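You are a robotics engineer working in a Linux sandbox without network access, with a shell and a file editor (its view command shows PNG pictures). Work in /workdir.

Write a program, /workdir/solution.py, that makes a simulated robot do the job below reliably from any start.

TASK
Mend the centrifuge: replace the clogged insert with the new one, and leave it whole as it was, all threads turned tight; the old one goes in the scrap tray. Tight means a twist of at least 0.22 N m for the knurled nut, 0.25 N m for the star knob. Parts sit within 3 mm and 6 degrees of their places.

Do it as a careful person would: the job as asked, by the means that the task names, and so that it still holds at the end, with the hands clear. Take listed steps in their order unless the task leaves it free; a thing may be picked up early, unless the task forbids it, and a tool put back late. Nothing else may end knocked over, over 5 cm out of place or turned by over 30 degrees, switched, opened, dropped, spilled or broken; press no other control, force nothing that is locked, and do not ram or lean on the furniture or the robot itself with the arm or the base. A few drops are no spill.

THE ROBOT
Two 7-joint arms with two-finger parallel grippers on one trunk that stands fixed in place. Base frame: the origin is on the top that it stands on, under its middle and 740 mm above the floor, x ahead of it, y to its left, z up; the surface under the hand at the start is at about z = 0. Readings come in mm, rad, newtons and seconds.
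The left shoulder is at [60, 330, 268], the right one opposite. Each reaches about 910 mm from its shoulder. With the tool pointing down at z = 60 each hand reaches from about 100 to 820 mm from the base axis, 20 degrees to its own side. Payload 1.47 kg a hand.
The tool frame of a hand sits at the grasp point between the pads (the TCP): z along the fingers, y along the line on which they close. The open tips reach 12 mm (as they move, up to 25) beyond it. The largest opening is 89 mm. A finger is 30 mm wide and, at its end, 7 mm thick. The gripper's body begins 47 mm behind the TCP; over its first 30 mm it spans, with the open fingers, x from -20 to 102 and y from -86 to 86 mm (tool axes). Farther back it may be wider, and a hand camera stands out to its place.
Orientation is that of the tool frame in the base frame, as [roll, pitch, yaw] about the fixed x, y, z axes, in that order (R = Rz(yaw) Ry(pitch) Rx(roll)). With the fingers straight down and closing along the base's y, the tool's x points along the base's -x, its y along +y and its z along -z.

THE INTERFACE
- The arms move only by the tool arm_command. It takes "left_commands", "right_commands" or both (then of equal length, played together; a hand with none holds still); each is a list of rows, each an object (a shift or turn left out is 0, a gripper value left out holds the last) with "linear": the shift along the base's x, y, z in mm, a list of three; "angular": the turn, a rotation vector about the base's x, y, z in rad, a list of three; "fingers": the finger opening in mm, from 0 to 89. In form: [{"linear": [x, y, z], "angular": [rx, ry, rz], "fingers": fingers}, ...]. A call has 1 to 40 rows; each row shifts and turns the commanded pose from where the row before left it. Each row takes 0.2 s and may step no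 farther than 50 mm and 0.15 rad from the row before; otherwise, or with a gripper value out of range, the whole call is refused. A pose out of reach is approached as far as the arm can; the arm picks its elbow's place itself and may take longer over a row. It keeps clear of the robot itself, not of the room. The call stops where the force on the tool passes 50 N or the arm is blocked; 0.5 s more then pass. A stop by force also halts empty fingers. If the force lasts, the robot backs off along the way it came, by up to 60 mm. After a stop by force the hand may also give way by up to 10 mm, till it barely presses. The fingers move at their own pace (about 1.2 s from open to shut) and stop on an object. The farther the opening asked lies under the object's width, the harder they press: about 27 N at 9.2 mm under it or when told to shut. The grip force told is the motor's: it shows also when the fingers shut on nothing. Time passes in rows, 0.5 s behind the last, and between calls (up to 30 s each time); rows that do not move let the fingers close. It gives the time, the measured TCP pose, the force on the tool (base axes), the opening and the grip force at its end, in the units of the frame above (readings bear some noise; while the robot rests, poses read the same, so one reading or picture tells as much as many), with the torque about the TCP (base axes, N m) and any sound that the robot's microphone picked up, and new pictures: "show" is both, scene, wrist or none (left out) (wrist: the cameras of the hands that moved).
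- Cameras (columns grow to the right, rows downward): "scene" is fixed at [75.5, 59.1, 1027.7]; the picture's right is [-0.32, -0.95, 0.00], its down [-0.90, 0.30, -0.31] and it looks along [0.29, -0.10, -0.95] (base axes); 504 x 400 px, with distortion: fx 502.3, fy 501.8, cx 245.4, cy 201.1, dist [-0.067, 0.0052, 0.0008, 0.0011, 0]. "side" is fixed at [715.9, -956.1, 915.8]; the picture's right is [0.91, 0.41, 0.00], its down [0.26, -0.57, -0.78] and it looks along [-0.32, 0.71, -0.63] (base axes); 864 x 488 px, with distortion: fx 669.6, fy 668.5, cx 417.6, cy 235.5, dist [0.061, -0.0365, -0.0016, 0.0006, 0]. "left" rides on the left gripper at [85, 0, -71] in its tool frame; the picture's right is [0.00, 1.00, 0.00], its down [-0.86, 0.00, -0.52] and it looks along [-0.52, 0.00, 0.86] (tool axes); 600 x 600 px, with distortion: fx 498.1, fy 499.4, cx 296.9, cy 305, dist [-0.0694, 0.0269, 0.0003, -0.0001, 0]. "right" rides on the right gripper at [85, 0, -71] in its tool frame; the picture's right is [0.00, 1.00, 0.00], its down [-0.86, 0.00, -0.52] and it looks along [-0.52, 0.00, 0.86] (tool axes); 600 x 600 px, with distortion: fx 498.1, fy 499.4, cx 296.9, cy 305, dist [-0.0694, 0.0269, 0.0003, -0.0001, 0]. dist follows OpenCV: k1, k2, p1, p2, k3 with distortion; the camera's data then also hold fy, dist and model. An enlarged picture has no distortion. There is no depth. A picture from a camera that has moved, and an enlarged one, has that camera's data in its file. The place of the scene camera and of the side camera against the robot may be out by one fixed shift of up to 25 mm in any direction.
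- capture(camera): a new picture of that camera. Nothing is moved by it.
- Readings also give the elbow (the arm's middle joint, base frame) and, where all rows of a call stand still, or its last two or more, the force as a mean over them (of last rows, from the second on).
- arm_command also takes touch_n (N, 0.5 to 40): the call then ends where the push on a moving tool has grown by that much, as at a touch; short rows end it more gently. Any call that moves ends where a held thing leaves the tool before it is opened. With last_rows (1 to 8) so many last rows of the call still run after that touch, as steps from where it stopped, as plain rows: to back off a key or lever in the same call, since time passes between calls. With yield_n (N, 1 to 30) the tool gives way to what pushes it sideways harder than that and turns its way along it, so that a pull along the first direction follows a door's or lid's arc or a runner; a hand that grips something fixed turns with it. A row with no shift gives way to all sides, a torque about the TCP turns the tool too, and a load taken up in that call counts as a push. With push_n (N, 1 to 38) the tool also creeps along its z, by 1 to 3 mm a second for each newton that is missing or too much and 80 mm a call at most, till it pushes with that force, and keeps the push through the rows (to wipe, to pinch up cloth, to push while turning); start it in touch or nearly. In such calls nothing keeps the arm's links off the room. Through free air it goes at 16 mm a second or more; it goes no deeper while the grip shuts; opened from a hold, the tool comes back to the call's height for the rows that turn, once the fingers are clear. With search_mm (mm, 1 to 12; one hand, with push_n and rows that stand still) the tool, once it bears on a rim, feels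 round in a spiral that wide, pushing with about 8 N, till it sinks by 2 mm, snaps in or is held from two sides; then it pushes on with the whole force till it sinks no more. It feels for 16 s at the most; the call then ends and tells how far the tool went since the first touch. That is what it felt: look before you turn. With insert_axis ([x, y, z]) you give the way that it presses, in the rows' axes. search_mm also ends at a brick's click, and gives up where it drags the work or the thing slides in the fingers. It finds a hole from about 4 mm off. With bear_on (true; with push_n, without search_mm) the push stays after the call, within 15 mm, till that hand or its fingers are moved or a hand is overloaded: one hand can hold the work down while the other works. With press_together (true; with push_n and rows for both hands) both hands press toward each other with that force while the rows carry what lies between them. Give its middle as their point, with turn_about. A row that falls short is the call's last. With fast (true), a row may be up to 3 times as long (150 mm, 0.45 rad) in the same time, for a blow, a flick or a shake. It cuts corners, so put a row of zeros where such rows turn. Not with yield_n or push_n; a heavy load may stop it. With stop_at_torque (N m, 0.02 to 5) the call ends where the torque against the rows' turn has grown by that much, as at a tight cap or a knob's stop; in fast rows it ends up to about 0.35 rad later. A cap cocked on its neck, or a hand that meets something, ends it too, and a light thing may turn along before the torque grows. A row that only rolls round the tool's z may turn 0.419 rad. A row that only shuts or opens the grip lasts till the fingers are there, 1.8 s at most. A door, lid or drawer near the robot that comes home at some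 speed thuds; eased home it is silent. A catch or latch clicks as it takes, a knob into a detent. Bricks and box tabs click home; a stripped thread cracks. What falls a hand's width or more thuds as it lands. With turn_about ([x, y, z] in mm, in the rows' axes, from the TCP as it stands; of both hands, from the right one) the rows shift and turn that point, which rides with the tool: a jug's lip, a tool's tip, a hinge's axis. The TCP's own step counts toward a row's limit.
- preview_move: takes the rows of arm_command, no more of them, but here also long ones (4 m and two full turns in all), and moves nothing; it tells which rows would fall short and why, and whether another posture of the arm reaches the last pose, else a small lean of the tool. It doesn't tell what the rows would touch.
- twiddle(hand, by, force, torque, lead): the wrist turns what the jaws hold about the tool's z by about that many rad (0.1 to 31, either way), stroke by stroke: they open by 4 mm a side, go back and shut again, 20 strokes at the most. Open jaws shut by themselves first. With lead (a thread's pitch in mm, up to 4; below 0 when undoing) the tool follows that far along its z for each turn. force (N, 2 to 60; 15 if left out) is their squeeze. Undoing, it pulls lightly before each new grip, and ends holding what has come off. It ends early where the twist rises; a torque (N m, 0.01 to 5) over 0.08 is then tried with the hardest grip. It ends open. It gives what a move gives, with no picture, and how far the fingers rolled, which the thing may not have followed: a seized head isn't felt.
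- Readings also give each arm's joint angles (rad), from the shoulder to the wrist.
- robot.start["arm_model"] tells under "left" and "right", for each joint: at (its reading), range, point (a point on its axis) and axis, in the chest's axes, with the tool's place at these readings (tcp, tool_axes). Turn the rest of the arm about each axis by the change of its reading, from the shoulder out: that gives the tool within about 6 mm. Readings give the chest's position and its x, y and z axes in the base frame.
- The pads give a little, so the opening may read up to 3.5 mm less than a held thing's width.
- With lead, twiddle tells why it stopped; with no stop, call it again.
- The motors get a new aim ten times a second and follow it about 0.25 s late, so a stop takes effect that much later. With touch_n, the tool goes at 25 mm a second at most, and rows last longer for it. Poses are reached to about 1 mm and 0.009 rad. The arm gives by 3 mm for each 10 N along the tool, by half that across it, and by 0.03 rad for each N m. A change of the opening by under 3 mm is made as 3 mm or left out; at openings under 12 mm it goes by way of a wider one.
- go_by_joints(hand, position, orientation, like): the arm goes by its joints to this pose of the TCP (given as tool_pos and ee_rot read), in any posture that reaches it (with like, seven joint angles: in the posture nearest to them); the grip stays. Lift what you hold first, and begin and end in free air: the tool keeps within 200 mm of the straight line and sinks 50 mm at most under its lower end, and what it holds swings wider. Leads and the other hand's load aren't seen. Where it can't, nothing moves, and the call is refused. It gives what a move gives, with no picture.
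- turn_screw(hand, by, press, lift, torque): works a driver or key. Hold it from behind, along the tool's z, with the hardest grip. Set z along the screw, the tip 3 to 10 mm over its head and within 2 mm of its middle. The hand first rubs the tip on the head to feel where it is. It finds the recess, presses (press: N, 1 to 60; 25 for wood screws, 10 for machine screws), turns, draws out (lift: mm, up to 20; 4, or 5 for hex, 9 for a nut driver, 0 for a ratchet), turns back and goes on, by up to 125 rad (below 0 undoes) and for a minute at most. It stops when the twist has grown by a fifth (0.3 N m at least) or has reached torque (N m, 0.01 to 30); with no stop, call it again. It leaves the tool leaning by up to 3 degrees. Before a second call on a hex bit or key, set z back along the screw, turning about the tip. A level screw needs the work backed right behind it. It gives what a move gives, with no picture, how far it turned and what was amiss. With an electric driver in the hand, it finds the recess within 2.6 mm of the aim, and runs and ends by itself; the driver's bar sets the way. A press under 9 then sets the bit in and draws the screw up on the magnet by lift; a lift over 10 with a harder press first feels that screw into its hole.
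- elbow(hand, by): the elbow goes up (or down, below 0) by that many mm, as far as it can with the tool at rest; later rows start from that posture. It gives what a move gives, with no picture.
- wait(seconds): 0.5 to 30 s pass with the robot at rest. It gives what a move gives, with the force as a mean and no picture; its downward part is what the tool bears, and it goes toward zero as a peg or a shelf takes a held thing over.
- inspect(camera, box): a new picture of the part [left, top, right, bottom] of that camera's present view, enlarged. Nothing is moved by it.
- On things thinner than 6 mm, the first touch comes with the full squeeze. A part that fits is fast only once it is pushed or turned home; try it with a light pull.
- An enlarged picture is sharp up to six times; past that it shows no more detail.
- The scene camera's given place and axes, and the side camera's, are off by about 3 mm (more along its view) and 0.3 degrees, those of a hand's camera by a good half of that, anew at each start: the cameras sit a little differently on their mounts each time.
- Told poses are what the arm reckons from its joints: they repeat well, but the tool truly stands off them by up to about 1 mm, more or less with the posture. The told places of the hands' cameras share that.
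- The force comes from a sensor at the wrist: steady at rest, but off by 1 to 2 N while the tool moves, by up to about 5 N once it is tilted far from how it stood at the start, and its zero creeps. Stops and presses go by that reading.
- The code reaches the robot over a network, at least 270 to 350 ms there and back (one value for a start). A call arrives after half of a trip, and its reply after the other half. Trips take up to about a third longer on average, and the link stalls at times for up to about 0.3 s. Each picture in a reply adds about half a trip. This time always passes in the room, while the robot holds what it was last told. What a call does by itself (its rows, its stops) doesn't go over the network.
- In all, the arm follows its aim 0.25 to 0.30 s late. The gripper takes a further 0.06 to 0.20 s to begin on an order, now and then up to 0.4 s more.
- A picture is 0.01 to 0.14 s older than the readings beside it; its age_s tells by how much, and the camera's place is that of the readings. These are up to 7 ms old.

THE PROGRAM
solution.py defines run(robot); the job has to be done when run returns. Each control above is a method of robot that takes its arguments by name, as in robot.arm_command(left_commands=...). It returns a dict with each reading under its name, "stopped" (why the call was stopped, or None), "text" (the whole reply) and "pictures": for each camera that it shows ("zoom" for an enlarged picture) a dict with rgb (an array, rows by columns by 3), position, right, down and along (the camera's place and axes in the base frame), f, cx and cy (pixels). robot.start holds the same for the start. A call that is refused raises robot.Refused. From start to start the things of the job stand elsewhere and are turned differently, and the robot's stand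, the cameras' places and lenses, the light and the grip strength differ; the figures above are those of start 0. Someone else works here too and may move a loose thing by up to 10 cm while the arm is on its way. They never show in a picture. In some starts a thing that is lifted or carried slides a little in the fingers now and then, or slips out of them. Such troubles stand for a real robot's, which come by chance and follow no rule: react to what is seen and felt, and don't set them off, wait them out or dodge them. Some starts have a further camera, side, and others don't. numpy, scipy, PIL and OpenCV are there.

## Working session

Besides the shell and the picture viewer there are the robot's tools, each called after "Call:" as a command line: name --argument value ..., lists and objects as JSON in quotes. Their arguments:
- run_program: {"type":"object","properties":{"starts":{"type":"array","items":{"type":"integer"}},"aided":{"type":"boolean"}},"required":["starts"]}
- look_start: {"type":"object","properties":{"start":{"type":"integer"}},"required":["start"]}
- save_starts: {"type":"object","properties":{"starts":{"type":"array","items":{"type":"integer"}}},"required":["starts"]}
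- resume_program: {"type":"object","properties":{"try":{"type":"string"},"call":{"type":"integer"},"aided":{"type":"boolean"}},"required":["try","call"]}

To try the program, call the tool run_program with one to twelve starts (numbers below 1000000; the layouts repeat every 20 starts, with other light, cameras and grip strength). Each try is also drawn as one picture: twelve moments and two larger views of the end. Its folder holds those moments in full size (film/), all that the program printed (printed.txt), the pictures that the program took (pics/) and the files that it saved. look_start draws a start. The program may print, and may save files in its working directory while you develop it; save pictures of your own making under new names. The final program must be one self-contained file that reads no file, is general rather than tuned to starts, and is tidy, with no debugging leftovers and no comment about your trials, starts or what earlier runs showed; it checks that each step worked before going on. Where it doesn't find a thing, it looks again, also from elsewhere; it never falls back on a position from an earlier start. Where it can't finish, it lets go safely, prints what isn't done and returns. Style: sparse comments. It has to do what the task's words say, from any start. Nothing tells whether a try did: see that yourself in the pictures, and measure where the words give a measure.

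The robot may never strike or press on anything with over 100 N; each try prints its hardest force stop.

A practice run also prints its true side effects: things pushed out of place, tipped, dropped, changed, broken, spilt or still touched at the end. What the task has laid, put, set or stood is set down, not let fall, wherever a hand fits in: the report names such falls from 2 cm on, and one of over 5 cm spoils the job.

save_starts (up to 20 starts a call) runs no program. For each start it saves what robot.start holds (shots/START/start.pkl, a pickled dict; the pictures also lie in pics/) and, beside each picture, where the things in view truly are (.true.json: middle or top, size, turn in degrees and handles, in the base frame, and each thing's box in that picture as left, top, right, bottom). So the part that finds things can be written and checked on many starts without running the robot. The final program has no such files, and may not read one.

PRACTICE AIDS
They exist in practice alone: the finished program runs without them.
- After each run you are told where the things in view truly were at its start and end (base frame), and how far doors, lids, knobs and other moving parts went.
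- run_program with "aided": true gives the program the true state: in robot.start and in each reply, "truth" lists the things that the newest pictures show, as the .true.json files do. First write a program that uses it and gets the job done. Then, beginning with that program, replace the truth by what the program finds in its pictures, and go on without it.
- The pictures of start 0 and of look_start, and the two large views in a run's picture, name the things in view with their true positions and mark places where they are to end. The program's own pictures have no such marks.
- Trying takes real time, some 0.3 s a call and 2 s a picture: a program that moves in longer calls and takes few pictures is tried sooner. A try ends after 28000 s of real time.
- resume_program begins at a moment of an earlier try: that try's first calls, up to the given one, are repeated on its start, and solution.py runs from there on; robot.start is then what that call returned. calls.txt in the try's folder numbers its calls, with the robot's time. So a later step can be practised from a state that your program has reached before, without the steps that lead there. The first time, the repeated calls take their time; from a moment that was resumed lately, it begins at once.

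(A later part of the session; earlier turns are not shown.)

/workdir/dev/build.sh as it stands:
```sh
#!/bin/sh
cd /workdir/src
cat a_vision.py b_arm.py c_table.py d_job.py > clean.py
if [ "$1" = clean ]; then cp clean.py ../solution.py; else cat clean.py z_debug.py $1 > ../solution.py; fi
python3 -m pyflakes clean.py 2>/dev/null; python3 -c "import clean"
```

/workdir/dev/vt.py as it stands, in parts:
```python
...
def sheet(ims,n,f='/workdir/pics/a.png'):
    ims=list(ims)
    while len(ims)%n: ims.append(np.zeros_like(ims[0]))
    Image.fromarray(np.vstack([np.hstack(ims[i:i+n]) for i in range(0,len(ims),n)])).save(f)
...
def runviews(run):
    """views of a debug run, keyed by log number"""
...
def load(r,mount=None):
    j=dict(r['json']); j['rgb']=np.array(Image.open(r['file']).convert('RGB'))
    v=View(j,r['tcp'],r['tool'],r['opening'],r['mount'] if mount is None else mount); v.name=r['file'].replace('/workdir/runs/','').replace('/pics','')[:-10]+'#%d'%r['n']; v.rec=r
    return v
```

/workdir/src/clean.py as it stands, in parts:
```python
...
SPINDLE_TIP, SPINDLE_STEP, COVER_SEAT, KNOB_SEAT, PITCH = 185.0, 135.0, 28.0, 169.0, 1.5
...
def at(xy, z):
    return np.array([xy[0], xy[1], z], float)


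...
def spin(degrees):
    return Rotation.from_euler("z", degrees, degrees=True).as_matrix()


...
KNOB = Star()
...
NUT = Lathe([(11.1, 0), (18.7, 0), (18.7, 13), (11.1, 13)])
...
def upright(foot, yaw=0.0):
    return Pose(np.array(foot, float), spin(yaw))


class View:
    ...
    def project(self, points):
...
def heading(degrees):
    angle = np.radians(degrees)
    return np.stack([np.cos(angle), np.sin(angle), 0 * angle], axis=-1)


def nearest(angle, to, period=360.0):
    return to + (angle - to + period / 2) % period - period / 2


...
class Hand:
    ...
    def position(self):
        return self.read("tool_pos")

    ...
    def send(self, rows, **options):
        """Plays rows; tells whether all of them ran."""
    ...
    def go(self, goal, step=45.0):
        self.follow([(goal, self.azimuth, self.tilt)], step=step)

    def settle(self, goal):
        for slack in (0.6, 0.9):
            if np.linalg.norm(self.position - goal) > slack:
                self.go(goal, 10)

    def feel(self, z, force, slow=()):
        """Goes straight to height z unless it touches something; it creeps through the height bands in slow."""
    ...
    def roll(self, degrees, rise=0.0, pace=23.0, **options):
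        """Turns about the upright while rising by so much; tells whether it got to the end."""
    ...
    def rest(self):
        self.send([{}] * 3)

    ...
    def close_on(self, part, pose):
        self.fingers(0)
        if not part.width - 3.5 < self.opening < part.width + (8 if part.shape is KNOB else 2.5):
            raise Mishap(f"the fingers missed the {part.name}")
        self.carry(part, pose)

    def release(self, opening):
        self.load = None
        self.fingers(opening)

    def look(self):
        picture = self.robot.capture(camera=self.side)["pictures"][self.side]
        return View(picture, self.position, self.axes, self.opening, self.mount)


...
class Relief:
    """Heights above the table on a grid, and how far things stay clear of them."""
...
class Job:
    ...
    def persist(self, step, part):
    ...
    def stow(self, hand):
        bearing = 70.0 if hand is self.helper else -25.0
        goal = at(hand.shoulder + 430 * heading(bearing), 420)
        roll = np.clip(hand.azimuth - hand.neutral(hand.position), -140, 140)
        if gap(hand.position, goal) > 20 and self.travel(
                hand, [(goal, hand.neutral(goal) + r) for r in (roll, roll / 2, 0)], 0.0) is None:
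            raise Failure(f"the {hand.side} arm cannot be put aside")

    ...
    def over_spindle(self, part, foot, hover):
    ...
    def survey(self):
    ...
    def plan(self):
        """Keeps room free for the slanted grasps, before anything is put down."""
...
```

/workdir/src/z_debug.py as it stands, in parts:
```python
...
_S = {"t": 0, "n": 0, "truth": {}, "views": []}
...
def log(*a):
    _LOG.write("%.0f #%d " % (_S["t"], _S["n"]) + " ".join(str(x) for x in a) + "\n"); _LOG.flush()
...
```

Call:
run_program --starts '[1,3]' --aided true

```text
start 1: the program ran to its end; ended at 1116 s after 658 calls; force stops 0; side effects: none; picture: runs/014_start1/film.png
truly, at the start (base frame, mm): new insert middle [207.0, 212.0, 27.0], turned -10.0 degrees; outer cover middle [370.0, 50.0, 99.0], turned -90.0 degrees; star knob middle [370.0, 50.0, 180.0], turned -90.0 degrees; scrap tray top [391.0, -257.0, 4.0], turned -90.0 degrees; leaflet middle [562.0, 333.0, 133.0], turned -81.0 degrees; scrap tray middle [391.0, -257.0, 15.0], turned -90.0 degrees
truly, at the end (base frame, mm): new insert middle [207.0, 212.0, 27.0], turned -10.0 degrees; rotor cover middle [370.0, 50.0, 80.0], turned -90.0 degrees; thrust collar middle [226.0, 26.0, 6.0], turned -76.0 degrees; outer cover middle [601.0, -199.0, 71.0], turned -128.0 degrees; knurled nut middle [370.0, 50.0, 128.0], turned -101.0 degrees; star knob middle [499.0, -100.0, 11.0], turned -32.0 degrees; scrap tray top [391.0, -257.0, 4.0], turned -90.0 degrees; leaflet middle [562.0, 333.0, 133.0], turned -81.0 degrees; scrap tray middle [391.0, -257.0, 15.0], turned -90.0 degrees
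The centrifuge is mended.
t 1116.0

start 3: the program ran to its end; ended at 1101 s after 660 calls; force stops 0; side effects: none; picture: runs/014_start3/film.png
truly, at the start (base frame, mm): new insert middle [325.0, 173.0, 27.0], turned -113.0 degrees; outer cover middle [220.0, 100.0, 99.0], turned -90.0 degrees; star knob middle [220.0, 100.0, 180.0], turned -90.0 degrees; scrap tray top [170.0, -140.0, 4.0], turned -105.0 degrees; leaflet middle [504.0, 252.0, 133.0], turned -93.0 degrees; scrap tray middle [170.0, -140.0, 15.0], turned -105.0 degrees
truly, at the end (base frame, mm): new insert middle [325.0, 173.0, 27.0], turned -113.0 degrees; rotor cover middle [220.0, 100.0, 80.0], turned -90.0 degrees; thrust collar middle [350.0, -50.0, 6.0], turned -145.0 degrees; outer cover middle [350.0, -350.0, 71.0], turned 166.0 degrees; knurled nut middle [220.0, 100.0, 128.0], turned -101.0 degrees; star knob middle [475.0, -125.0, 11.0], turned -34.0 degrees; scrap tray top [170.0, -140.0, 4.0], turned -105.0 degrees; scrap tray middle [170.0, -140.0, 15.0], turned -105.0 degrees; leaflet middle [504.0, 252.0, 133.0], turned -93.0 degrees
The centrifuge is mended.
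t 1100.6
```

```bash
cd /workdir; grep PROBE runs/014_start1/log.txt | cut -d' ' -f4- | cut -c1-400; echo; grep PROBE runs/014_start3/log.txt | cut -d' ' -f4- | cut -c1-330 | tail -44 | awk 'NR<14 || NR%2==0 || NR>38'
```

```text
open wrist -20.7 yaw -90.0 [0.0, 0.01, 0.0] [-0.01, 0.0] w 72.2
closed wrist -20.7 yaw -90.0 [-0.02, -0.05, -0.06] [0.0, -0.06] w 42.5
undo wrist -18.9 yaw -88.0 [-0.04, -0.06, -0.05] [-0.04, -0.03] w 42.5
undo wrist -17.0 yaw -86.0 [-0.06, -0.05, -0.03] [-0.04, -0.04] w 42.5
undo wrist -14.7 yaw -84.0 [-0.03, -0.04, -0.05] [-0.01, -0.03] w 42.5
undo wrist -12.9 yaw -82.0 [-0.02, -0.02, 0.0] [0.02, -0.01] w 42.5
undo wrist -10.7 yaw -80.0 [-0.01, -0.03, -0.02] [-0.02, -0.03] w 42.5
undo wrist -8.8 yaw -78.0 [-0.01, -0.03, -0.03] [-0.02, -0.01] w 42.5
undo wrist -6.8 yaw -76.0 [-0.03, -0.03, -0.03] [-0.02, -0.04] w 42.5
undo wrist -5.0 yaw -74.0 [-0.04, -0.01, -0.03] [-0.01, -0.02] w 42.5
undone wrist 24.7 yaw -44.0 [-0.02, -0.02, -0.03] [0.01, -0.01] w 42.5
back wrist -2.9 yaw -72.0 [0.0, 0.0, 0.02] [0.0, 0.01] w 42.5
tight wrist -4.7 yaw -74.0 [0.02, 0.02, 0.01] [0.02, 0.01] w 42.5
tight wrist -6.9 yaw -76.0 [0.03, 0.04, 0.02] [0.03, 0.03] w 42.5
tight wrist -8.9 yaw -78.0 [0.04, 0.03, 0.02] [0.02, 0.01] w 42.5
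tight wrist -10.9 yaw -80.0 [0.03, 0.03, 0.04] [0.02, 0.03] w 42.5
tight wrist -13.2 yaw -82.0 [0.01, 0.0, 0.02] [0.01, 0.01] w 42.5
tight wrist -14.7 yaw -84.0 [0.04, 0.03, 0.06] [0.04, 0.05] w 42.5
tight wrist -16.8 yaw -86.0 [0.05, 0.08, 0.06] [0.06, 0.03] w 42.5
tight wrist -18.8 yaw -88.0 [0.09, 0.07, 0.06] [0.07, 0.07] w 42.5
tight wrist -21.0 yaw -90.0 [0.11, 0.08, 0.06] [0.04, 0.04] w 42.5
tight wrist -23.0 yaw -92.0 [0.16, 0.12, 0.03] [0.13, 0.09] w 42.5
tight wrist -25.0 yaw -94.0 [0.08, 0.19, 0.07] [0.12, 0.04] w 42.5
tight wrist -26.8 yaw -96.0 [-0.1, 0.15, -0.12] [0.01, -0.03] w 42.5
tight wrist -28.9 yaw -98.0 [0.11, 0.01, -0.01] [0.19, 0.19] w 42.5
tight wrist -30.6 yaw -99.0 [0.34, 0.08, 0.32] [0.04, 0.2] w 42.5
tight wrist -32.4 yaw -101.0 [0.4, -0.01, 0.07] [0.24, 0.32] w 42.5
tight wrist -34.3 yaw -103.0 [0.26, 0.2, 0.48] [-0.01, -0.02] w 42.9
released wrist -34.3 yaw -103.0 [0.0, 0.0, 0.0] [0.0, 0.0] w 71.8
loose wrist 24.8 yaw -44.0 [0.0, -0.01, -0.01] [0.01, -0.01] w 42.5
twiddle ['fingers rolled: 0.698', 'strokes: 2', 'stopped: the twist at the wrist rose to the torque asked for'] the twist at the wrist rose to the torque asked for
twiddled wrist 10.4 yaw -101.0 [0.01, 0.0, 0.01] [0.01, 0.01] w 64.0
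twiddle ['fingers rolled: 0.0', 'strokes: 2', 'stopped: the twist at the wrist rose to the torque asked for'] the twist at the wrist rose to the torque asked for
twiddled wrist 13.2 yaw -109.0 [0.0, 0.01, 0.01] [0.01, 0.01] w 71.0
open wrist -3.2 yaw -90.0 [0.01, 0.01, 0.01] [0.01, 0.01] w 60.1
closed wrist -3.2 yaw -90.0 [0.05, -0.02, -0.01] [-0.03, -0.03] w 36.7
undo wrist -1.1 yaw -90.0 [-0.06, 0.01, 0.07] [0.02, 0.03] w 36.7
undo wrist 0.5 yaw -90.0 [0.0, -0.05, -0.01] [-0.06, 0.02] w 36.7
undo wrist 2.5 yaw -88.0 [-0.05, 0.01, -0.02] [-0.03, 0.01] w 36.3
undo wrist 4.6 yaw -86.0 [-0.02, -0.02, -0.02] [0.01, 0.06] w 36.3
undo wrist 6.6 yaw -84.0 [0.0, 0.05, 0.04] [0.04, 0.02] w 36.3
undo wrist 8.7 yaw -82.0 [0.02, 0.02, 0.07] [0.03, -0.01] w 36.3
undo wrist 10.5 yaw -81.0 [0.04, 0.04, -0.01] [0.03, -0.03] w 36.3
undo wrist 12.6 yaw -79.0 [-0.02, 0.05, 0.04] [0.05, 0.02] w 36.3
undone wrist 42.0 yaw -49.0 [0.03, -0.01, -0.03] [-0.01, 0.04] w 36.3
back wrist 14.8 yaw -76.0 [-0.03, 0.02, -0.01] [-0.03, 0.01] w 36.3
tight wrist 12.6 yaw -79.0 [-0.03, -0.01, 0.0] [0.03, 0.04] w 36.3
tight wrist 10.5 yaw -81.0 [-0.03, 0.02, -0.03] [0.04, -0.01] w 36.3
tight wrist 8.7 yaw -83.0 [-0.03, 0.02, 0.01] [0.01, -0.02] w 36.3
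tight wrist 6.7 yaw -85.0 [0.09, 0.07, 0.06] [0.02, 0.02] w 36.3
tight wrist 4.8 yaw -87.0 [0.04, 0.04, 0.05] [0.08, 0.09] w 36.3
tight wrist 2.9 yaw -89.0 [0.14, 0.1, 0.04] [0.06, 0.05] w 36.3
tight wrist 1.0 yaw -91.0 [0.14, -0.01, 0.01] [0.06, 0.06] w 36.3
tight wrist -1.1 yaw -93.0 [0.06, 0.28, -0.09] [0.24, 0.11] w 36.3
tight wrist -2.9 yaw -95.0 [0.04, 0.11, -0.05] [-0.05, -0.09] w 36.3
tight wrist -4.8 yaw -96.0 [0.19, 0.3, 0.2] [0.24, -0.05] w 36.3
tight wrist -6.6 yaw -97.0 [0.08, 0.32, 0.22] [0.27, 0.32] w 36.7
tight wrist -8.3 yaw -98.0 [0.1, -0.02, 0.27] [0.34, 0.1] w 36.7
tight wrist -10.8 yaw -98.0 [0.39, 0.27, 0.24] [0.04, 0.21] w 36.7
tight wrist -12.4 yaw -99.0 [0.31, -0.03, -0.06] [0.0, 0.04] w 36.7
tight wrist -14.7 yaw -99.0 [0.03, 0.18, 0.05] [0.1, 0.21] w 37.1
tight wrist -16.8 yaw -99.0 [0.06, 0.19, 0.17] [-0.09, 0.21] w 37.1
tight wrist -18.7 yaw -99.0 [-0.09, 0.04, 0.19] [-0.17, -0.15] w 37.1
tight wrist -21.2 yaw -99.0 [0.13, 0.14, -0.11] [-0.05, 0.09] w 37.1
tight wrist -22.8 yaw -99.0 [-0.06, 0.12, -0.22] [0.07, 0.04] w 36.7
tight wrist -25.0 yaw -99.0 [-0.22, 0.02, -0.03] [-0.09, 0.0] w 36.7
tight wrist -26.8 yaw -98.0 [-0.18, 0.08, -0.18] [0.06, 0.07] w 36.3
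tight wrist -28.8 yaw -98.0 [0.17, -0.13, -0.1] [0.03, -0.03] w 36.3
tight wrist -30.7 yaw -99.0 [0.32, 0.02, -0.06] [0.25, -0.07] w 36.7
tight wrist -32.3 yaw -99.0 [0.11, 0.32, 0.32] [0.25, 0.02] w 36.7
tight wrist -34.1 yaw -100.0 [0.16, 0.29, 0.29] [0.1, 0.24] w 36.7
tight wrist -36.4 yaw -100.0 [0.16, 0.25, -0.01] [-0.07, 0.27] w 37.1
released wrist -36.3 yaw -100.0 [0.02, 0.02, 0.02] [0.02, 0.02] w 60.1
loose wrist 22.5 yaw -50.0 [0.0, 0.03, 0.04] [0.01, -0.02] w 36.7
twiddle ['chest axes: [[1.0, 0.0, 0.0], [0.0, 1.0, 0.0], [0.0, 0.0, 1.0]]', 'fingers rolled: 3.002', 'strokes: 3'] None
twiddled wrist -119.1 yaw -101.0 [0.01, 0.01, 0.02] [0.02, 0.02] w 55.0
twiddle ['fingers rolled: 0.0', 'strokes: 2', 'stopped: the twist at the wrist rose to the torque asked for'] the twist at the wrist rose to the torque asked for
twiddled wrist -121.6 yaw -101.0 [0.02, 0.02, 0.02] [0.02, 0.02] w 55.0

open wrist -2.2 yaw -90.0 [-0.01, 0.0, -0.01] [-0.01, 0.0] w 59.7
closed wrist -2.2 yaw -90.0 [0.0, 0.02, -0.01] [-0.04, -0.05] w 37.2
undo wrist -0.2 yaw -88.0 [-0.07, -0.06, -0.05] [-0.03, -0.06] w 37.2
undo wrist 1.7 yaw -86.0 [-0.02, -0.04, -0.04] [0.0, -0.04] w 37.2
undo wrist 3.6 yaw -84.0 [0.0, 0.02, -0.03] [-0.01, 0.01] w 37.2
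undo wrist 5.6 yaw -82.0 [-0.05, -0.01, -0.01] [-0.01, -0.02] w 37.2
undo wrist 7.6 yaw -80.0 [0.0, -0.02, 0.01] [0.0, -0.03] w 37.2
undo wrist 9.4 yaw -78.0 [0.03, 0.0, -0.03] [0.02, 0.03] w 37.2
undo wrist 11.7 yaw -76.0 [0.01, 0.03, -0.03] [-0.03, 0.01] w 37.2
undo wrist 13.4 yaw -74.0 [-0.03, -0.05, -0.02] [-0.03, 0.02] w 37.2
undone wrist 43.4 yaw -44.0 [0.03, 0.03, 0.0] [0.03, -0.02] w 37.2
back wrist 15.7 yaw -72.0 [0.0, -0.02, -0.02] [0.03, 0.03] w 37.2
tight wrist 13.7 yaw -74.0 [0.02, -0.03, -0.01] [0.01, 0.04] w 37.2
tight wrist 11.7 yaw -76.0 [0.0, 0.02, 0.03] [0.01, 0.02] w 37.2
tight wrist 7.7 yaw -80.0 [-0.04, -0.02, -0.04] [0.02, 0.02] w 37.2
tight wrist 3.8 yaw -84.0 [0.02, 0.04, 0.04] [0.05, 0.05] w 37.2
tight wrist -0.1 yaw -88.0 [0.09, 0.09, 0.08] [0.03, 0.07] w 37.2
tight wrist -4.1 yaw -92.0 [0.1, 0.11, -0.05] [0.05, 0.06] w 37.2
tight wrist -8.0 yaw -94.0 [0.26, -0.2, 0.14] [-0.12, -0.21] w 37.2
tight wrist -12.2 yaw -94.0 [0.18, 0.03, -0.14] [-0.24, 0.12] w 36.7
tight wrist -16.3 yaw -93.0 [0.02, 0.01, -0.21] [-0.06, 0.12] w 36.7
tight wrist -19.9 yaw -94.0 [0.02, 0.05, 0.22] [-0.04, -0.12] w 36.4
tight wrist -23.8 yaw -97.0 [0.25, 0.06, 0.3] [0.03, -0.07] w 36.4
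tight wrist -27.6 yaw -98.0 [0.32, 0.27, -0.01] [0.05, -0.03] w 36.7
tight wrist -31.8 yaw -98.0 [0.15, -0.1, 0.2] [-0.12, 0.25] w 37.2
tight wrist -35.9 yaw -99.0 [-0.01, 0.15, -0.17] [-0.05, 0.1] w 37.2
released wrist -35.9 yaw -99.0 [0.01, 0.0, 0.01] [0.0, 0.0] w 60.4
loose wrist 24.5 yaw -52.0 [0.03, 0.01, 0.02] [-0.01, 0.0] w 36.4
twiddle ['fingers rolled: 0.716', 'strokes: 2', 'stopped: the twist at the wrist rose to the torque asked for'] the twist at the wrist rose to the torque asked for
twiddled wrist 19.2 yaw -98.0 [0.01, 0.01, 0.01] [0.01, 0.01] w 54.7
twiddle ['fingers rolled: 2.967', 'strokes: 4', 'stopped: the twist at the wrist rose to the torque asked for'] the twist at the wrist rose to the torque asked for
twiddled wrist -29.7 yaw -101.0 [0.0, 0.0, 0.0] [0.0, 0.0] w 54.7
```

```bash
cd /workdir; grep -h heard runs/01[34]*/log.txt | sed 's/.*\[.heard/heard/' | sort | uniq -c; p(){ sed -n "/> put_on $2/,/> install/p" runs/013_start$1/log.txt | grep -v "follow<go" | grep -v "travel" | cut -c1-125 | sed 's/send<//' | head -$3; }; grep -h "^.*mount" runs/013_start{2,4,5,6,10}/log.txt; p 5 thrust 14; p 6 thrust 12; p 5 new 12; p 5 sep 12; p 2 new 11; p 2 sep 11; p 6 new 11
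```

```text
      1 heard: thud', 'stops so far: 1, the hardest at 50 N']
837 #382   r send<roll<screw_down 40 [320.7, 99.7, 148.1] q7 -65 F [-2.6, -1.6, 0.7] Tz -0.1 w 37.2 25.8 stopped in row 21 (right hand): the torque grew by the amount asked; the commanded pose is 
847 #390   r send<roll<screw_down 40 [320.5, 99.7, 148.0] q7 -58 F [-1.3, -0.4, 0.7] Tz -0.15 w 36.8 26.3 stopped in row 2 (right hand): the torque grew by the amount asked; the commanded pose is  
886 #420   r send<roll<screw_down 40 [320.1, 99.8, 147.7] q7 -31 F [-1.1, -0.8, 0.1] Tz -0.31 w 37.2 25.8 stopped in row 2 (right hand): the torque grew by the amount asked; the commanded pose is  
896 #428   r send<roll<screw_down 40 [320.1, 99.8, 147.6] q7 -24 F [-1.5, -0.6, 0.5] Tz -0.46 w 36.8 25.0 stopped in row 2 (right hand): the torque grew by the amount asked; the commanded pose is  
1185 #565   r send<roll<screw_down 40 [321.6, 99.9, 197.0] q7 -99 F [-0.7, -0.3, -0.1] Tz -0.11 w 42.4 25.0 stopped in row 7 (right hand): the torque grew by the amount asked; the commanded pose is  
1195 #573   r send<roll<screw_down 40 [321.5, 99.8, 196.8] q7 -91 F [-2.3, -1.7, 2.3] Tz -0.04 w 42.4 25.6 stopped in row 3 (right hand): the torque grew by the amount asked; the commanded pose is  
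1221 #589 mount [-1.77, 1.14, 1.65] axis [321.36446219 100.57811496   0.        ]
784 #391 mount [-2.18, 1.28, 3.29] axis [370.65380359 150.83401847   0.        ]
829 #379   r send<roll<screw_down 40 [369.9, 49.2, 148.3] q7 -44 F [0.2, 0.2, 0.1] Tz -0.1 w 36.5 27.7 stopped in row 28 (right hand): the torque grew by the amount asked; the commanded pose is 
839 #387   r send<roll<screw_down 40 [369.7, 49.3, 148.2] q7 -38 F [-0.8, 0.4, -0.3] Tz -0.23 w 36.5 27.8 stopped in row 2 (right hand): the torque grew by the amount asked; the commanded pose is  
1135 #525   r send<roll<screw_down 40 [370.5, 49.1, 196.4] q7 -63 F [-1.4, -0.7, 0.7] Tz 0.0 w 42.4 27.5 stopped in row 16 (right hand): the torque grew by the amount asked; the commanded pose is 
1150 #537   r send<roll<screw_down 40 [370.3, 49.0, 196.1] q7 -52 F [-2.1, 1.1, 0.3] Tz -0.16 w 42.4 27.3 stopped in row 2 (right hand): the torque grew by the amount asked; the commanded pose is  
1178 #555 mount [-0.25, 0.65, -1.83] axis [371.25727325  51.58557439   0.        ]
840 #370   r send<roll<screw_down 40 [319.7, 100.2, 148.5] q7 -52 F [-0.7, -0.1, -0.3] Tz -0.14 w 36.7 27.6 stopped in row 23 (right hand): the torque grew by the amount asked; the commanded pose is 
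1165 #532   r send<roll<screw_down 40 [320.1, 100.1, 196.4] q7 -100 F [-0.4, 0.1, 0.4] Tz 0.05 w 42.5 27.9 stopped in row 6 (right hand): the torque grew by the amount asked; the commanded pose is  
1203 #558 mount [-0.67, 0.34, 2.38] axis [320.25985817  99.70553923   0.        ]
771 #344   r send<roll<screw_down 40 [370.1, 149.7, 150.5] q7 -55 F [0.2, -0.4, 1.2] Tz -0.14 w 37.2 28.3 stopped in row 23 (right hand): the torque grew by the amount asked; the commanded pose is 
781 #352   r send<roll<screw_down 40 [370.1, 150.0, 150.1] q7 -49 F [-1.1, 1.2, 1.0] Tz -0.13 w 36.8 27.6 stopped in row 2 (right hand): the torque grew by the amount asked; the commanded pose is  
791 #360   r send<roll<screw_down 40 [370.0, 149.9, 150.0] q7 -40 F [-0.4, 0.5, 1.1] Tz -0.23 w 36.4 27.8 stopped in row 3 (right hand): the torque grew by the amount asked; the commanded pose is  
830 #390   r send<roll<screw_down 40 [370.0, 150.1, 149.5] q7 -14 F [-0.7, 0.6, 1.0] Tz -0.3 w 36.4 27.9 stopped in row 2 (right hand): the torque grew by the amount asked; the commanded pose is  
875 #421 mount [-1.79, -1.2, 1.28] axis [370.34088714 150.53313769   0.        ]
871 #410 > put_on thrust collar
876 #414    sight_load COLLAR P([371.43, 50.67, 199.7] y-45 l0 s0.76) d [0.31, -0.54, -0.5]
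876 #414       truth thrust collar err [0.5, 0.7, -0.2]
881 #416   r feel<put_on 19 [370.7, 52.3, 208.5] q7 3 F [-0.6, -0.1, -0.2] Tz 0.02 w 28.9 27.5 stopped in row 10 (right 
885 #419   r feel<put_on 16 [372.0, 52.5, 209.3] q7 3 F [-1.2, -0.7, 0.5] Tz 0.01 w 28.9 28.5 stopped in row 4 (right ha
890 #422   r feel<put_on 17 [371.4, 53.3, 209.7] q7 3 F [-1.3, -1.0, 0.4] Tz 0.01 w 28.9 28.0 stopped in row 5 (right ha
894 #425   r feel<put_on 17 [370.4, 53.2, 209.4] q7 3 F [0.3, -1.8, 0.6] Tz 0.01 w 28.9 28.1 stopped in row 6 (right han
900 #428   r feel<put_on 17 [369.9, 51.6, 195.5] q7 3 F [0.9, -0.5, -0.9] Tz 0.01 w 28.9 27.4 stopped in row 8 (right ha
902 #430   r feel<put_on 16 [370.0, 51.8, 195.6] q7 3 F [0.2, -0.9, 0.5] Tz 0.02 w 28.9 28.4 stopped in row 5 (right han
911 #434   r feel<put_on 16 [370.5, 51.4, 162.3] q7 4 F [-1.1, -1.2, 0.7] Tz 0.02 w 28.9 28.3 stopped in row 15 (right h
912 #435   r fingers<release 1 [371.6, 51.9, 162.1] q7 4 F [-0.6, -0.2, 0.0] Tz 0.02 w 54.7 0.1  
912 #436    sight COLLAR P([370.84, 50.81, 134.71] y-45 l0 s0.65) d [-0.42, -0.77, -0.29]
912 #436       truth thrust collar err [0.8, 0.8, -0.2]
915 #437 > install outer cover
903 #417 > put_on thrust collar
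910 #422    sight_load COLLAR P([320.8, 99.93, 199.28] y-30 l0 s0.82) d [0.23, -0.29, -0.81]
910 #422       truth thrust collar err [-0.2, -1.1, -0.6]
915 #424   r feel<put_on 19 [320.1, 100.3, 195.5] q7 9 F [0.0, -0.1, -0.6] Tz -0.01 w 28.6 27.9 stopped in row 10 (right
921 #428   r feel<put_on 16 [320.5, 100.4, 196.0] q7 9 F [-3.4, -2.1, 0.8] Tz -0.01 w 28.6 27.8 stopped in row 5 (right 
926 #432   r feel<put_on 16 [320.3, 100.7, 198.6] q7 9 F [-1.1, -1.2, -0.1] Tz 0.0 w 28.6 27.9 stopped in row 2 (right h
931 #435   r feel<put_on 18 [319.9, 100.7, 196.1] q7 10 F [0.6, -1.5, 0.3] Tz 0.0 w 28.6 28.0 stopped in row 7 (right ha
935 #438   r feel<put_on 16 [319.6, 100.7, 196.1] q7 10 F [0.7, -1.3, 0.0] Tz 0.0 w 28.6 27.9 stopped in row 5 (right ha
943 #442   r feel<put_on 16 [319.7, 99.6, 162.1] q7 12 F [3.5, 2.8, -0.6] Tz 0.0 w 28.6 28.0 stopped in row 15 (right ha
945 #443   r fingers<release 1 [319.8, 99.8, 162.1] q7 12 F [0.2, 0.3, -0.2] Tz 0.0 w 54.7 0.1  
945 #444    sight COLLAR P([319.41, 98.45, 134.25] y-30 l0 s0.59) d [-0.85, -1.25, -0.75]
945 #444       truth thrust collar err [-0.6, -1.5, -0.6]
502 #236 > put_on new insert
515 #241    sight_load INSERT P([371.63, 51.11, 200.2] y108 l0 s0.92) d [1.1, -0.58, 0.2]
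515 #241       truth new insert err [0.7, 1.2, 0.2]
524 #243   r feel<put_on 32 [373.0, 47.0, 155.0] q7 55 F [0.3, 0.1, -0.4] Tz 0.04 w 63.6 27.3 stopped in row 20 (right h
529 #247   r feel<put_on 18 [373.7, 47.2, 154.9] q7 55 F [-3.4, -3.1, 1.6] Tz 0.05 w 63.6 27.1 stopped in row 5 (right h
535 #251   r feel<put_on 18 [373.4, 47.1, 156.9] q7 56 F [-2.5, -3.8, 0.1] Tz 0.04 w 63.6 27.0 stopped in row 4 (right h
540 #255   r feel<put_on 20 [372.8, 47.5, 156.0] q7 56 F [-0.6, -1.3, -0.4] Tz 0.06 w 63.6 26.9 stopped in row 6 (right 
545 #258   r feel<put_on 18 [372.5, 47.2, 154.3] q7 56 F [1.2, -0.7, -0.7] Tz 0.01 w 63.6 27.3 stopped in row 5 (right h
555 #262   r feel<put_on 18 [372.2, 46.5, 75.7] q7 46 F [0.3, 0.8, 0.7] Tz 0.0 w 63.6 27.0 stopped in row 17 (right hand
556 #263   r fingers<release 1 [371.9, 45.5, 75.7] q7 47 F [-0.1, 0.3, -0.2] Tz 0.02 w 88.7 0.0  
556 #264    sight INSERT P([369.4, 50.84, 40.0] y107 l0 s0.87) d [-1.86, -0.75, -0.0]
556 #264       truth new insert err [0.4, 0.8, -0.0]
579 #276 > put_on separator cone
584 #280    sight_load CONE P([371.25, 50.01, 199.9] y-30 l0 s0.92) d [2.08, -2.58, 0.0]
584 #280       truth separator cone err [0.2, -0.0, -0.1]
592 #282   r feel<put_on 29 [372.4, 48.4, 163.6] q7 57 F [0.0, 0.2, 0.1] Tz 0.02 w 29.6 27.6 stopped in row 19 (right ha
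596 #285   r feel<put_on 16 [372.9, 48.6, 163.5] q7 57 F [-0.2, -0.9, 0.5] Tz 0.04 w 29.6 27.8 stopped in row 5 (right h
601 #288   r feel<put_on 16 [372.2, 50.1, 164.7] q7 57 F [0.0, -0.2, 0.4] Tz 0.02 w 29.6 27.9 stopped in row 5 (right ha
605 #291   r feel<put_on 17 [371.4, 50.4, 164.7] q7 57 F [-0.1, 0.0, 0.5] Tz 0.01 w 29.6 27.9 stopped in row 5 (right ha
609 #294   r feel<put_on 17 [370.0, 49.3, 164.2] q7 57 F [-0.1, 0.2, 0.0] Tz 0.02 w 29.6 27.9 stopped in row 5 (right ha
616 #297   r feel<put_on 16 [372.8, 46.5, 126.1] q7 53 F [2.6, -0.7, 0.7] Tz 0.04 w 29.6 27.7 stopped in row 15 (right h
618 #298   r fingers<release 1 [370.8, 47.6, 126.2] q7 53 F [-0.2, -0.1, -0.1] Tz -0.03 w 54.3 0.0  
618 #299    sight CONE P([370.05, 50.81, 84.78] y-30 l0 s0.66) d [-1.2, -0.78, -0.22]
618 #299       truth separator cone err [0.1, 0.8, -0.2]
538 #250 > put_on new insert
546 #254    sight_load INSERT P([320.76, 100.74, 199.74] y123 l0 s0.93) d [0.24, 0.3, 0.07]
546 #254       truth new insert err [-0.4, 0.7, -0.3]
553 #255   r feel<put_on 32 [324.4, 97.0, 166.8] q7 48 F [-0.7, -2.1, -1.0] Tz -0.15 w 63.6 25.4 stopped in row 20 (righ
559 #259   r feel<put_on 18 [324.8, 97.1, 167.7] q7 48 F [-2.5, -2.7, 0.5] Tz -0.15 w 63.6 25.3 stopped in row 5 (right 
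563 #262   r feel<put_on 19 [325.1, 97.7, 168.4] q7 48 F [-0.8, -2.8, -0.5] Tz -0.15 w 63.6 25.7 stopped in row 5 (right
568 #265   r feel<put_on 19 [324.2, 97.0, 166.7] q7 48 F [-0.4, -2.5, -1.1] Tz -0.15 w 63.6 25.2 stopped in row 6 (right
577 #268   r feel<put_on 18 [323.7, 97.0, 75.7] q7 38 F [-0.1, -2.2, 0.2] Tz -0.17 w 63.6 25.5 stopped in row 17 (right 
579 #269   r fingers<release 1 [323.7, 96.9, 75.7] q7 38 F [-0.1, -2.0, -0.6] Tz -0.16 w 88.8 0.2  
579 #270    sight INSERT P([319.1, 101.16, 40.1] y123 l0 s0.89) d [-2.26, 0.58, 0.1]
579 #270       truth new insert err [-0.9, 1.2, 0.1]
600 #281 > put_on separator cone
604 #285    sight_load CONE P([320.4, 100.94, 198.86] y-30 l0 s0.92) d [-0.14, 0.31, -1.44]
604 #285       truth separator cone err [0.4, 0.9, -0.1]
613 #287   r feel<put_on 29 [325.3, 95.8, 163.3] q7 48 F [-0.3, -2.1, -1.1] Tz -0.14 w 30.0 25.8 stopped in row 19 (righ
617 #290   r feel<put_on 16 [325.1, 96.0, 163.7] q7 48 F [-0.9, -2.3, -0.5] Tz -0.14 w 30.0 26.9 stopped in row 5 (right
621 #293   r feel<put_on 16 [325.5, 96.4, 164.0] q7 48 F [-0.7, -2.5, -0.6] Tz -0.14 w 30.0 25.9 stopped in row 4 (right
626 #296   r feel<put_on 16 [324.7, 96.5, 163.9] q7 48 F [-0.1, -3.1, -0.4] Tz -0.15 w 30.0 25.5 stopped in row 5 (right
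633 #299   r feel<put_on 17 [324.1, 95.6, 126.2] q7 44 F [0.3, -1.9, -0.2] Tz -0.12 w 30.0 26.0 stopped in row 16 (right
634 #300   r fingers<release 1 [324.1, 95.6, 126.2] q7 44 F [0.1, -1.9, -0.7] Tz -0.12 w 54.8 0.1  
634 #301    sight CONE P([319.51, 100.68, 84.96] y-31 l0 s0.63) d [-1.86, 0.1, -0.04]
634 #301       truth separator cone err [0.5, 0.7, -0.0]
536 #243 > put_on new insert
544 #248    sight_load INSERT P([319.82, 101.15, 201.11] y-47 l0 s0.94) d [0.12, 0.22, 0.35]
544 #248       truth new insert err [-0.3, 0.3, 0.1]
552 #250   r feel<put_on 32 [323.2, 95.7, 155.2] q7 94 F [-0.5, -0.7, -0.6] Tz -0.02 w 63.6 26.9 stopped in row 20 (righ
558 #254   r feel<put_on 18 [323.7, 95.6, 155.7] q7 94 F [-3.5, 0.1, 1.2] Tz 0.06 w 63.6 27.1 stopped in row 4 (right ha
563 #258   r feel<put_on 18 [323.7, 95.9, 155.0] q7 93 F [-2.9, -1.4, 0.6] Tz 0.05 w 63.6 26.8 stopped in row 5 (right h
569 #262   r feel<put_on 19 [323.5, 96.0, 155.5] q7 94 F [-1.3, -0.8, 0.6] Tz 0.03 w 63.6 27.1 stopped in row 5 (right h
577 #265   r feel<put_on 18 [322.7, 95.2, 76.3] q7 88 F [1.2, -0.3, 0.0] Tz -0.01 w 63.6 26.3 stopped in row 16 (right h
579 #266   r fingers<release 1 [322.1, 96.1, 76.5] q7 88 F [0.1, 0.1, -0.2] Tz 0.02 w 88.7 0.1  
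579 #267    sight INSERT P([318.95, 101.01, 40.61] y-47 l0 s0.87) d [-1.31, 1.3, 0.61]
579 #267       truth new insert err [-1.0, 1.0, 0.6]
```

```bash
cd /workdir/src; cat > z_exp.py <<'E'
def _probe(self, part, wreck=False):
    hand, r = self.hand, self.hand.robot
    def yaw():
        hand.look(); return _S["truth"].get(part.name, {}).get("yaw")
    def note(*tag):
        log("PROBE", part.name[-4:], *tag, "wrist %.1f" % hand.wrist, "Tz", hand.twist, "w", hand.opening, (hand.reading["stopped"] or "")[:12], [l for l in hand.reading["text"].split("\n") if "heard" in l] or "", "yaw", yaw())
    def final(deg, pace):
        n = int(deg / pace)
        row = {"angular": [0, 0, -np.radians(pace)]}
        hand.send([row] * n + [dict(row, fingers=grasp.opening)] + [row] * 2 + [{}] * 2)
        hand.azimuth -= pace * (n + 3); hand.aim = spin(-pace * (n + 3)) @ hand.aim
    def loosen():
        y = yaw()
        hand.release(grasp.opening)
        base = hand.azimuth - hand.wrist + 20
        hand.roll((nearest(y, base, 60) if part.shape is KNOB else base) - hand.azimuth)
        hand.close_on(part, part.pose); hand.roll(nearest(-60 - y, 0)); hand.rest()
    grasp, foot = part.grasp, part.pose.foot
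    self.over_spindle(part, foot, SPINDLE_TIP + 35 - part.seat - grasp.height)
    hand.grasp = grasp
    tcp = grasp.tcp(foot, hand.azimuth)
    hand.settle(at(tcp, hand.position[2])); hand.feel(tcp[2], 6); hand.settle(tcp)
    for T in (0.15, 0.25, 0.35, 0.5) if part.shape is KNOB else (0.15, 0.22, 0.28, 0.35):
        loosen(); w0 = hand.wrist
        hand.roll(-79, pace=2, stop_at_torque=T); note("T", T, "turned %.1f" % (hand.wrist - w0))
    if part.shape is NUT:
        for pace in (2, 4, 10, 20):
            loosen(); hand.load = None; final(76 if pace == 2 else 100, pace); note("slip pace", pace)
    elif wreck:
        for deg in (42, 48, 54, 60, 70, 85, 110):
            loosen(); hand.roll(-deg, pace=3); note("turned", deg)
            if hand.reading.get("stopped"): break
    hand.release(grasp.opening)
    part.pose = upright(foot, yaw())
    hand.go(at(hand.position, 240), 30)
def _exp(self):
    self.stow(self.helper); self.survey(); self.plan()
    if self.table.axis[1] < 75:
        return _probe(self, self.stack[0], True)
    for p in self.stack[:3]: self.persist(self.park, p)
    _probe(self, self.stack[3])
Job.run=_exp
E
../dev/build.sh z_exp.py
```

```text
(no output)
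```

Call:
run_program --starts '[0,1,2,3]' --aided true

```text
start 0: the program ran to its end; ended at 240 s after 121 calls; force stops 0; side effects: none; picture: runs/015_start0/film.png
truly, at the start (base frame, mm): new insert middle [356.0, 94.0, 27.0], turned 122.0 degrees; outer cover middle [370.0, -50.0, 99.0], turned -90.0 degrees; star knob middle [370.0, -50.0, 180.0], turned -90.0 degrees; scrap tray top [283.0, -279.0, 4.0], turned -51.0 degrees; leaflet middle [618.0, 104.0, 133.0], turned -73.0 degrees; scrap tray middle [283.0, -279.0, 15.0], turned -51.0 degrees
truly, at the end (base frame, mm): new insert middle [356.0, 94.0, 27.0], turned 122.0 degrees; outer cover middle [370.0, -50.0, 99.0], turned -90.0 degrees; star knob middle [370.0, -50.0, 180.0], turned -118.0 degrees; scrap tray top [283.0, -279.0, 4.0], turned -51.0 degrees; leaflet middle [618.0, 104.0, 133.0], turned -73.0 degrees; scrap tray middle [283.0, -279.0, 15.0], turned -51.0 degrees
The centrifuge is mended.
t 239.9

start 1: the program ran to its end; ended at 247 s after 121 calls; force stops 0; side effects: none; picture: runs/015_start1/film.png
truly, at the start (base frame, mm): new insert middle [207.0, 212.0, 27.0], turned -10.0 degrees; outer cover middle [370.0, 50.0, 99.0], turned -90.0 degrees; star knob middle [370.0, 50.0, 180.0], turned -90.0 degrees; scrap tray top [391.0, -257.0, 4.0], turned -90.0 degrees; leaflet middle [562.0, 333.0, 133.0], turned -81.0 degrees; scrap tray middle [391.0, -257.0, 15.0], turned -90.0 degrees
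truly, at the end (base frame, mm): new insert middle [207.0, 212.0, 27.0], turned -10.0 degrees; outer cover middle [370.0, 50.0, 99.0], turned -90.0 degrees; star knob middle [370.0, 50.0, 180.0], turned -119.0 degrees; scrap tray top [391.0, -257.0, 4.0], turned -90.0 degrees; leaflet middle [562.0, 333.0, 133.0], turned -81.0 degrees; scrap tray middle [391.0, -257.0, 15.0], turned -90.0 degrees
The centrifuge is mended.
t 246.9

start 2: the program ran to its end; ended at 380 s after 186 calls; force stops 0; side effects: none; picture: runs/015_start2/film.png
truly, at the start (base frame, mm): new insert middle [216.0, 128.0, 27.0], turned -12.0 degrees; outer cover middle [320.0, 100.0, 99.0], turned -90.0 degrees; star knob middle [320.0, 100.0, 180.0], turned -90.0 degrees; scrap tray top [166.0, -114.0, 4.0], turned -94.0 degrees
truly, at the end (base frame, mm): new insert middle [216.0, 128.0, 27.0], turned -12.0 degrees; rotor cover middle [320.0, 100.0, 80.0], turned -90.0 degrees; thrust collar middle [323.0, -151.0, 6.0], turned -114.0 degrees; outer cover middle [349.0, -325.0, 71.0], turned -147.0 degrees; knurled nut middle [320.0, 100.0, 128.0], turned -104.0 degrees; star knob middle [475.0, -50.0, 11.0], turned -26.0 degrees; scrap tray top [166.0, -114.0, 4.0], turned -94.0 degrees; scrap tray middle [166.0, -114.0, 15.0], turned -94.0 degrees; leaflet middle [529.0, 418.0, 133.0], turned -86.0 degrees
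The centrifuge is mended.
t 379.6

start 3: the program ran to its end; ended at 402 s after 196 calls; force stops 0; side effects: none; picture: runs/015_start3/film.png
truly, at the start (base frame, mm): new insert middle [325.0, 173.0, 27.0], turned -113.0 degrees; outer cover middle [220.0, 100.0, 99.0], turned -90.0 degrees; star knob middle [220.0, 100.0, 180.0], turned -90.0 degrees; scrap tray top [170.0, -140.0, 4.0], turned -105.0 degrees; leaflet middle [504.0, 252.0, 133.0], turned -93.0 degrees; scrap tray middle [170.0, -140.0, 15.0], turned -105.0 degrees
truly, at the end (base frame, mm): new insert middle [325.0, 173.0, 27.0], turned -113.0 degrees; rotor cover middle [220.0, 100.0, 80.0], turned -90.0 degrees; outer cover middle [350.0, -350.0, 71.0], turned 167.0 degrees; knurled nut middle [220.0, 100.0, 128.0], turned -102.0 degrees; star knob middle [475.0, -125.0, 11.0], turned -34.0 degrees; scrap tray top [170.0, -140.0, 4.0], turned -105.0 degrees; scrap tray middle [170.0, -140.0, 15.0], turned -105.0 degrees; leaflet middle [504.0, 252.0, 133.0], turned -93.0 degrees
The centrifuge is mended.
t 402.0
```

```bash
cd /workdir; for s in 0 1 2 3; do echo == $s; grep -E "PROBE|Error" runs/015_start$s/log.txt | cut -d' ' -f4- | cut -c1-200; done
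```

```text
== 0
knob T 0.15 turned -28.6 wrist 45.5 Tz -0.12 w 42.4 stopped in r  yaw -89.0
knob T 0.25 turned -34.7 wrist 40.0 Tz -0.16 w 42.4 stopped in r  yaw -95.0
knob T 0.35 turned -37.2 wrist 37.8 Tz -0.37 w 42.4 stopped in r  yaw -97.0
knob T 0.5 turned -40.9 wrist 33.9 Tz 0.22 w 42.4 stopped in r  yaw -101.0
knob turned 42 wrist 34.3 Tz 0.58 w 42.4   yaw -102.0
knob turned 48 wrist 29.0 Tz 0.84 w 42.8   yaw -107.0
knob turned 54 wrist 23.7 Tz 0.63 w 42.8   yaw -112.0
knob turned 60 wrist 18.7 Tz 1.3 w 42.8   yaw -117.0
knob turned 70 wrist 7.5 Tz 0.4 w 46.0   yaw -119.0
knob turned 85 wrist -6.9 Tz 0.58 w 48.8   yaw -118.0
knob turned 110 wrist -32.7 Tz 0.01 w 45.6   yaw -118.0
== 1
knob T 0.15 turned -28.1 wrist 40.2 Tz -0.06 w 42.5 stopped in r  yaw -88.0
knob T 0.25 turned -32.3 wrist 35.6 Tz -0.19 w 42.5 stopped in r  yaw -93.0
knob T 0.35 turned -36.2 wrist 32.3 Tz -0.26 w 42.5 stopped in r  yaw -96.0
knob T 0.5 turned -41.5 wrist 27.0 Tz -0.05 w 42.5 stopped in r  yaw -101.0
knob turned 42 wrist 27.2 Tz 0.45 w 42.5   yaw -101.0
knob turned 48 wrist 22.0 Tz 0.69 w 42.5   yaw -106.0
knob turned 54 wrist 16.2 Tz 0.84 w 42.9   yaw -112.0
knob turned 60 wrist 10.5 Tz 0.93 w 42.9   yaw -117.0
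knob turned 70 wrist -0.0 Tz 1.05 w 45.6   yaw -119.0
knob turned 85 wrist -16.2 Tz 0.32 w 48.8   yaw -119.0
knob turned 110 wrist -41.4 Tz 0.0 w 46.0   yaw -119.0
== 2
 nut T 0.15 turned -26.1 wrist 22.5 Tz -0.1 w 36.8 stopped in r  yaw -87.0
 nut T 0.22 turned -29.9 wrist 16.2 Tz -0.07 w 36.3 stopped in r  yaw -90.0
 nut T 0.28 turned -36.6 wrist 12.2 Tz 0.1 w 36.3 stopped in r  yaw -93.0
 nut T 0.35 turned -42.1 wrist 9.8 Tz -0.07 w 36.3 stopped in r  yaw -95.0
 nut slip pace 2 wrist -26.6 Tz 0.01 w 60.5   yaw -99.0
 nut slip pace 4 wrist -52.8 Tz 0.0 w 60.5   yaw -99.0
 nut slip pace 10 wrist -70.7 Tz 0.01 w 60.1   yaw -99.0
 nut slip pace 20 wrist -99.9 Tz 0.0 w 60.1   yaw -104.0
== 3
 nut T 0.15 turned -28.2 wrist 21.8 Tz -0.04 w 37.2 stopped in r  yaw -88.0
 nut T 0.22 turned -30.9 wrist 17.2 Tz -0.03 w 37.2 stopped in r  yaw -91.0
 nut T 0.28 turned -32.8 wrist 17.2 Tz -0.07 w 37.2 stopped in r  yaw -94.0
 nut T 0.35 turned -29.1 wrist 25.0 Tz -0.04 w 36.4 stopped in r  yaw -94.0
 nut slip pace 2 wrist -27.3 Tz 0.0 w 60.0   yaw -98.0
 nut slip pace 4 wrist -53.8 Tz 0.0 w 60.0   yaw -98.0
 nut slip pace 10 wrist -72.2 Tz 0.0 w 60.0   yaw -99.0
 nut slip pace 20 wrist -100.9 Tz 0.0 w 60.0   yaw -102.0
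```

```bash
cd /workdir/dev; cat > t10.py <<'E'
from vt import *
d,R=runviews('013_start10')
v=load(R[408]); 
def ring(r,z,c=(0,0)): return at(c,z)+r*heading(np.arange(0,360,6))
def show(v,rings,size=800):
    im=np.uint8(255*(v.rgb/255)**0.8); k=size/600
    out=cv2.resize(im,(size,size),interpolation=cv2.INTER_CUBIC)
    for pts,col in rings:
        for q in (v.project(pts)+0.5)*k: cv2.circle(out,tuple(np.int32(q)),1,col,-1)
    return out[::-1,::-1]
a=show(v,[(ring(75,0),(255,0,0)),(ring(50,100),(0,255,0)),(ring(50,200),(0,0,255))])
d,R=runviews('013_start4'); v=load(R[330])
f=d['fixed']
b=show(v,[(np.c_[Relief.XY[f==12],np.zeros((f==12).sum())],(0,255,0)),(np.c_[Relief.XY[f==26],np.zeros((f==26).sum())],(255,0,0)),(np.c_[Relief.XY[f==290],np.zeros((f==290).sum())],(0,0,255))])
sheet([a,b],2)
E
python3 t10.py
```

```text
(no output)
```

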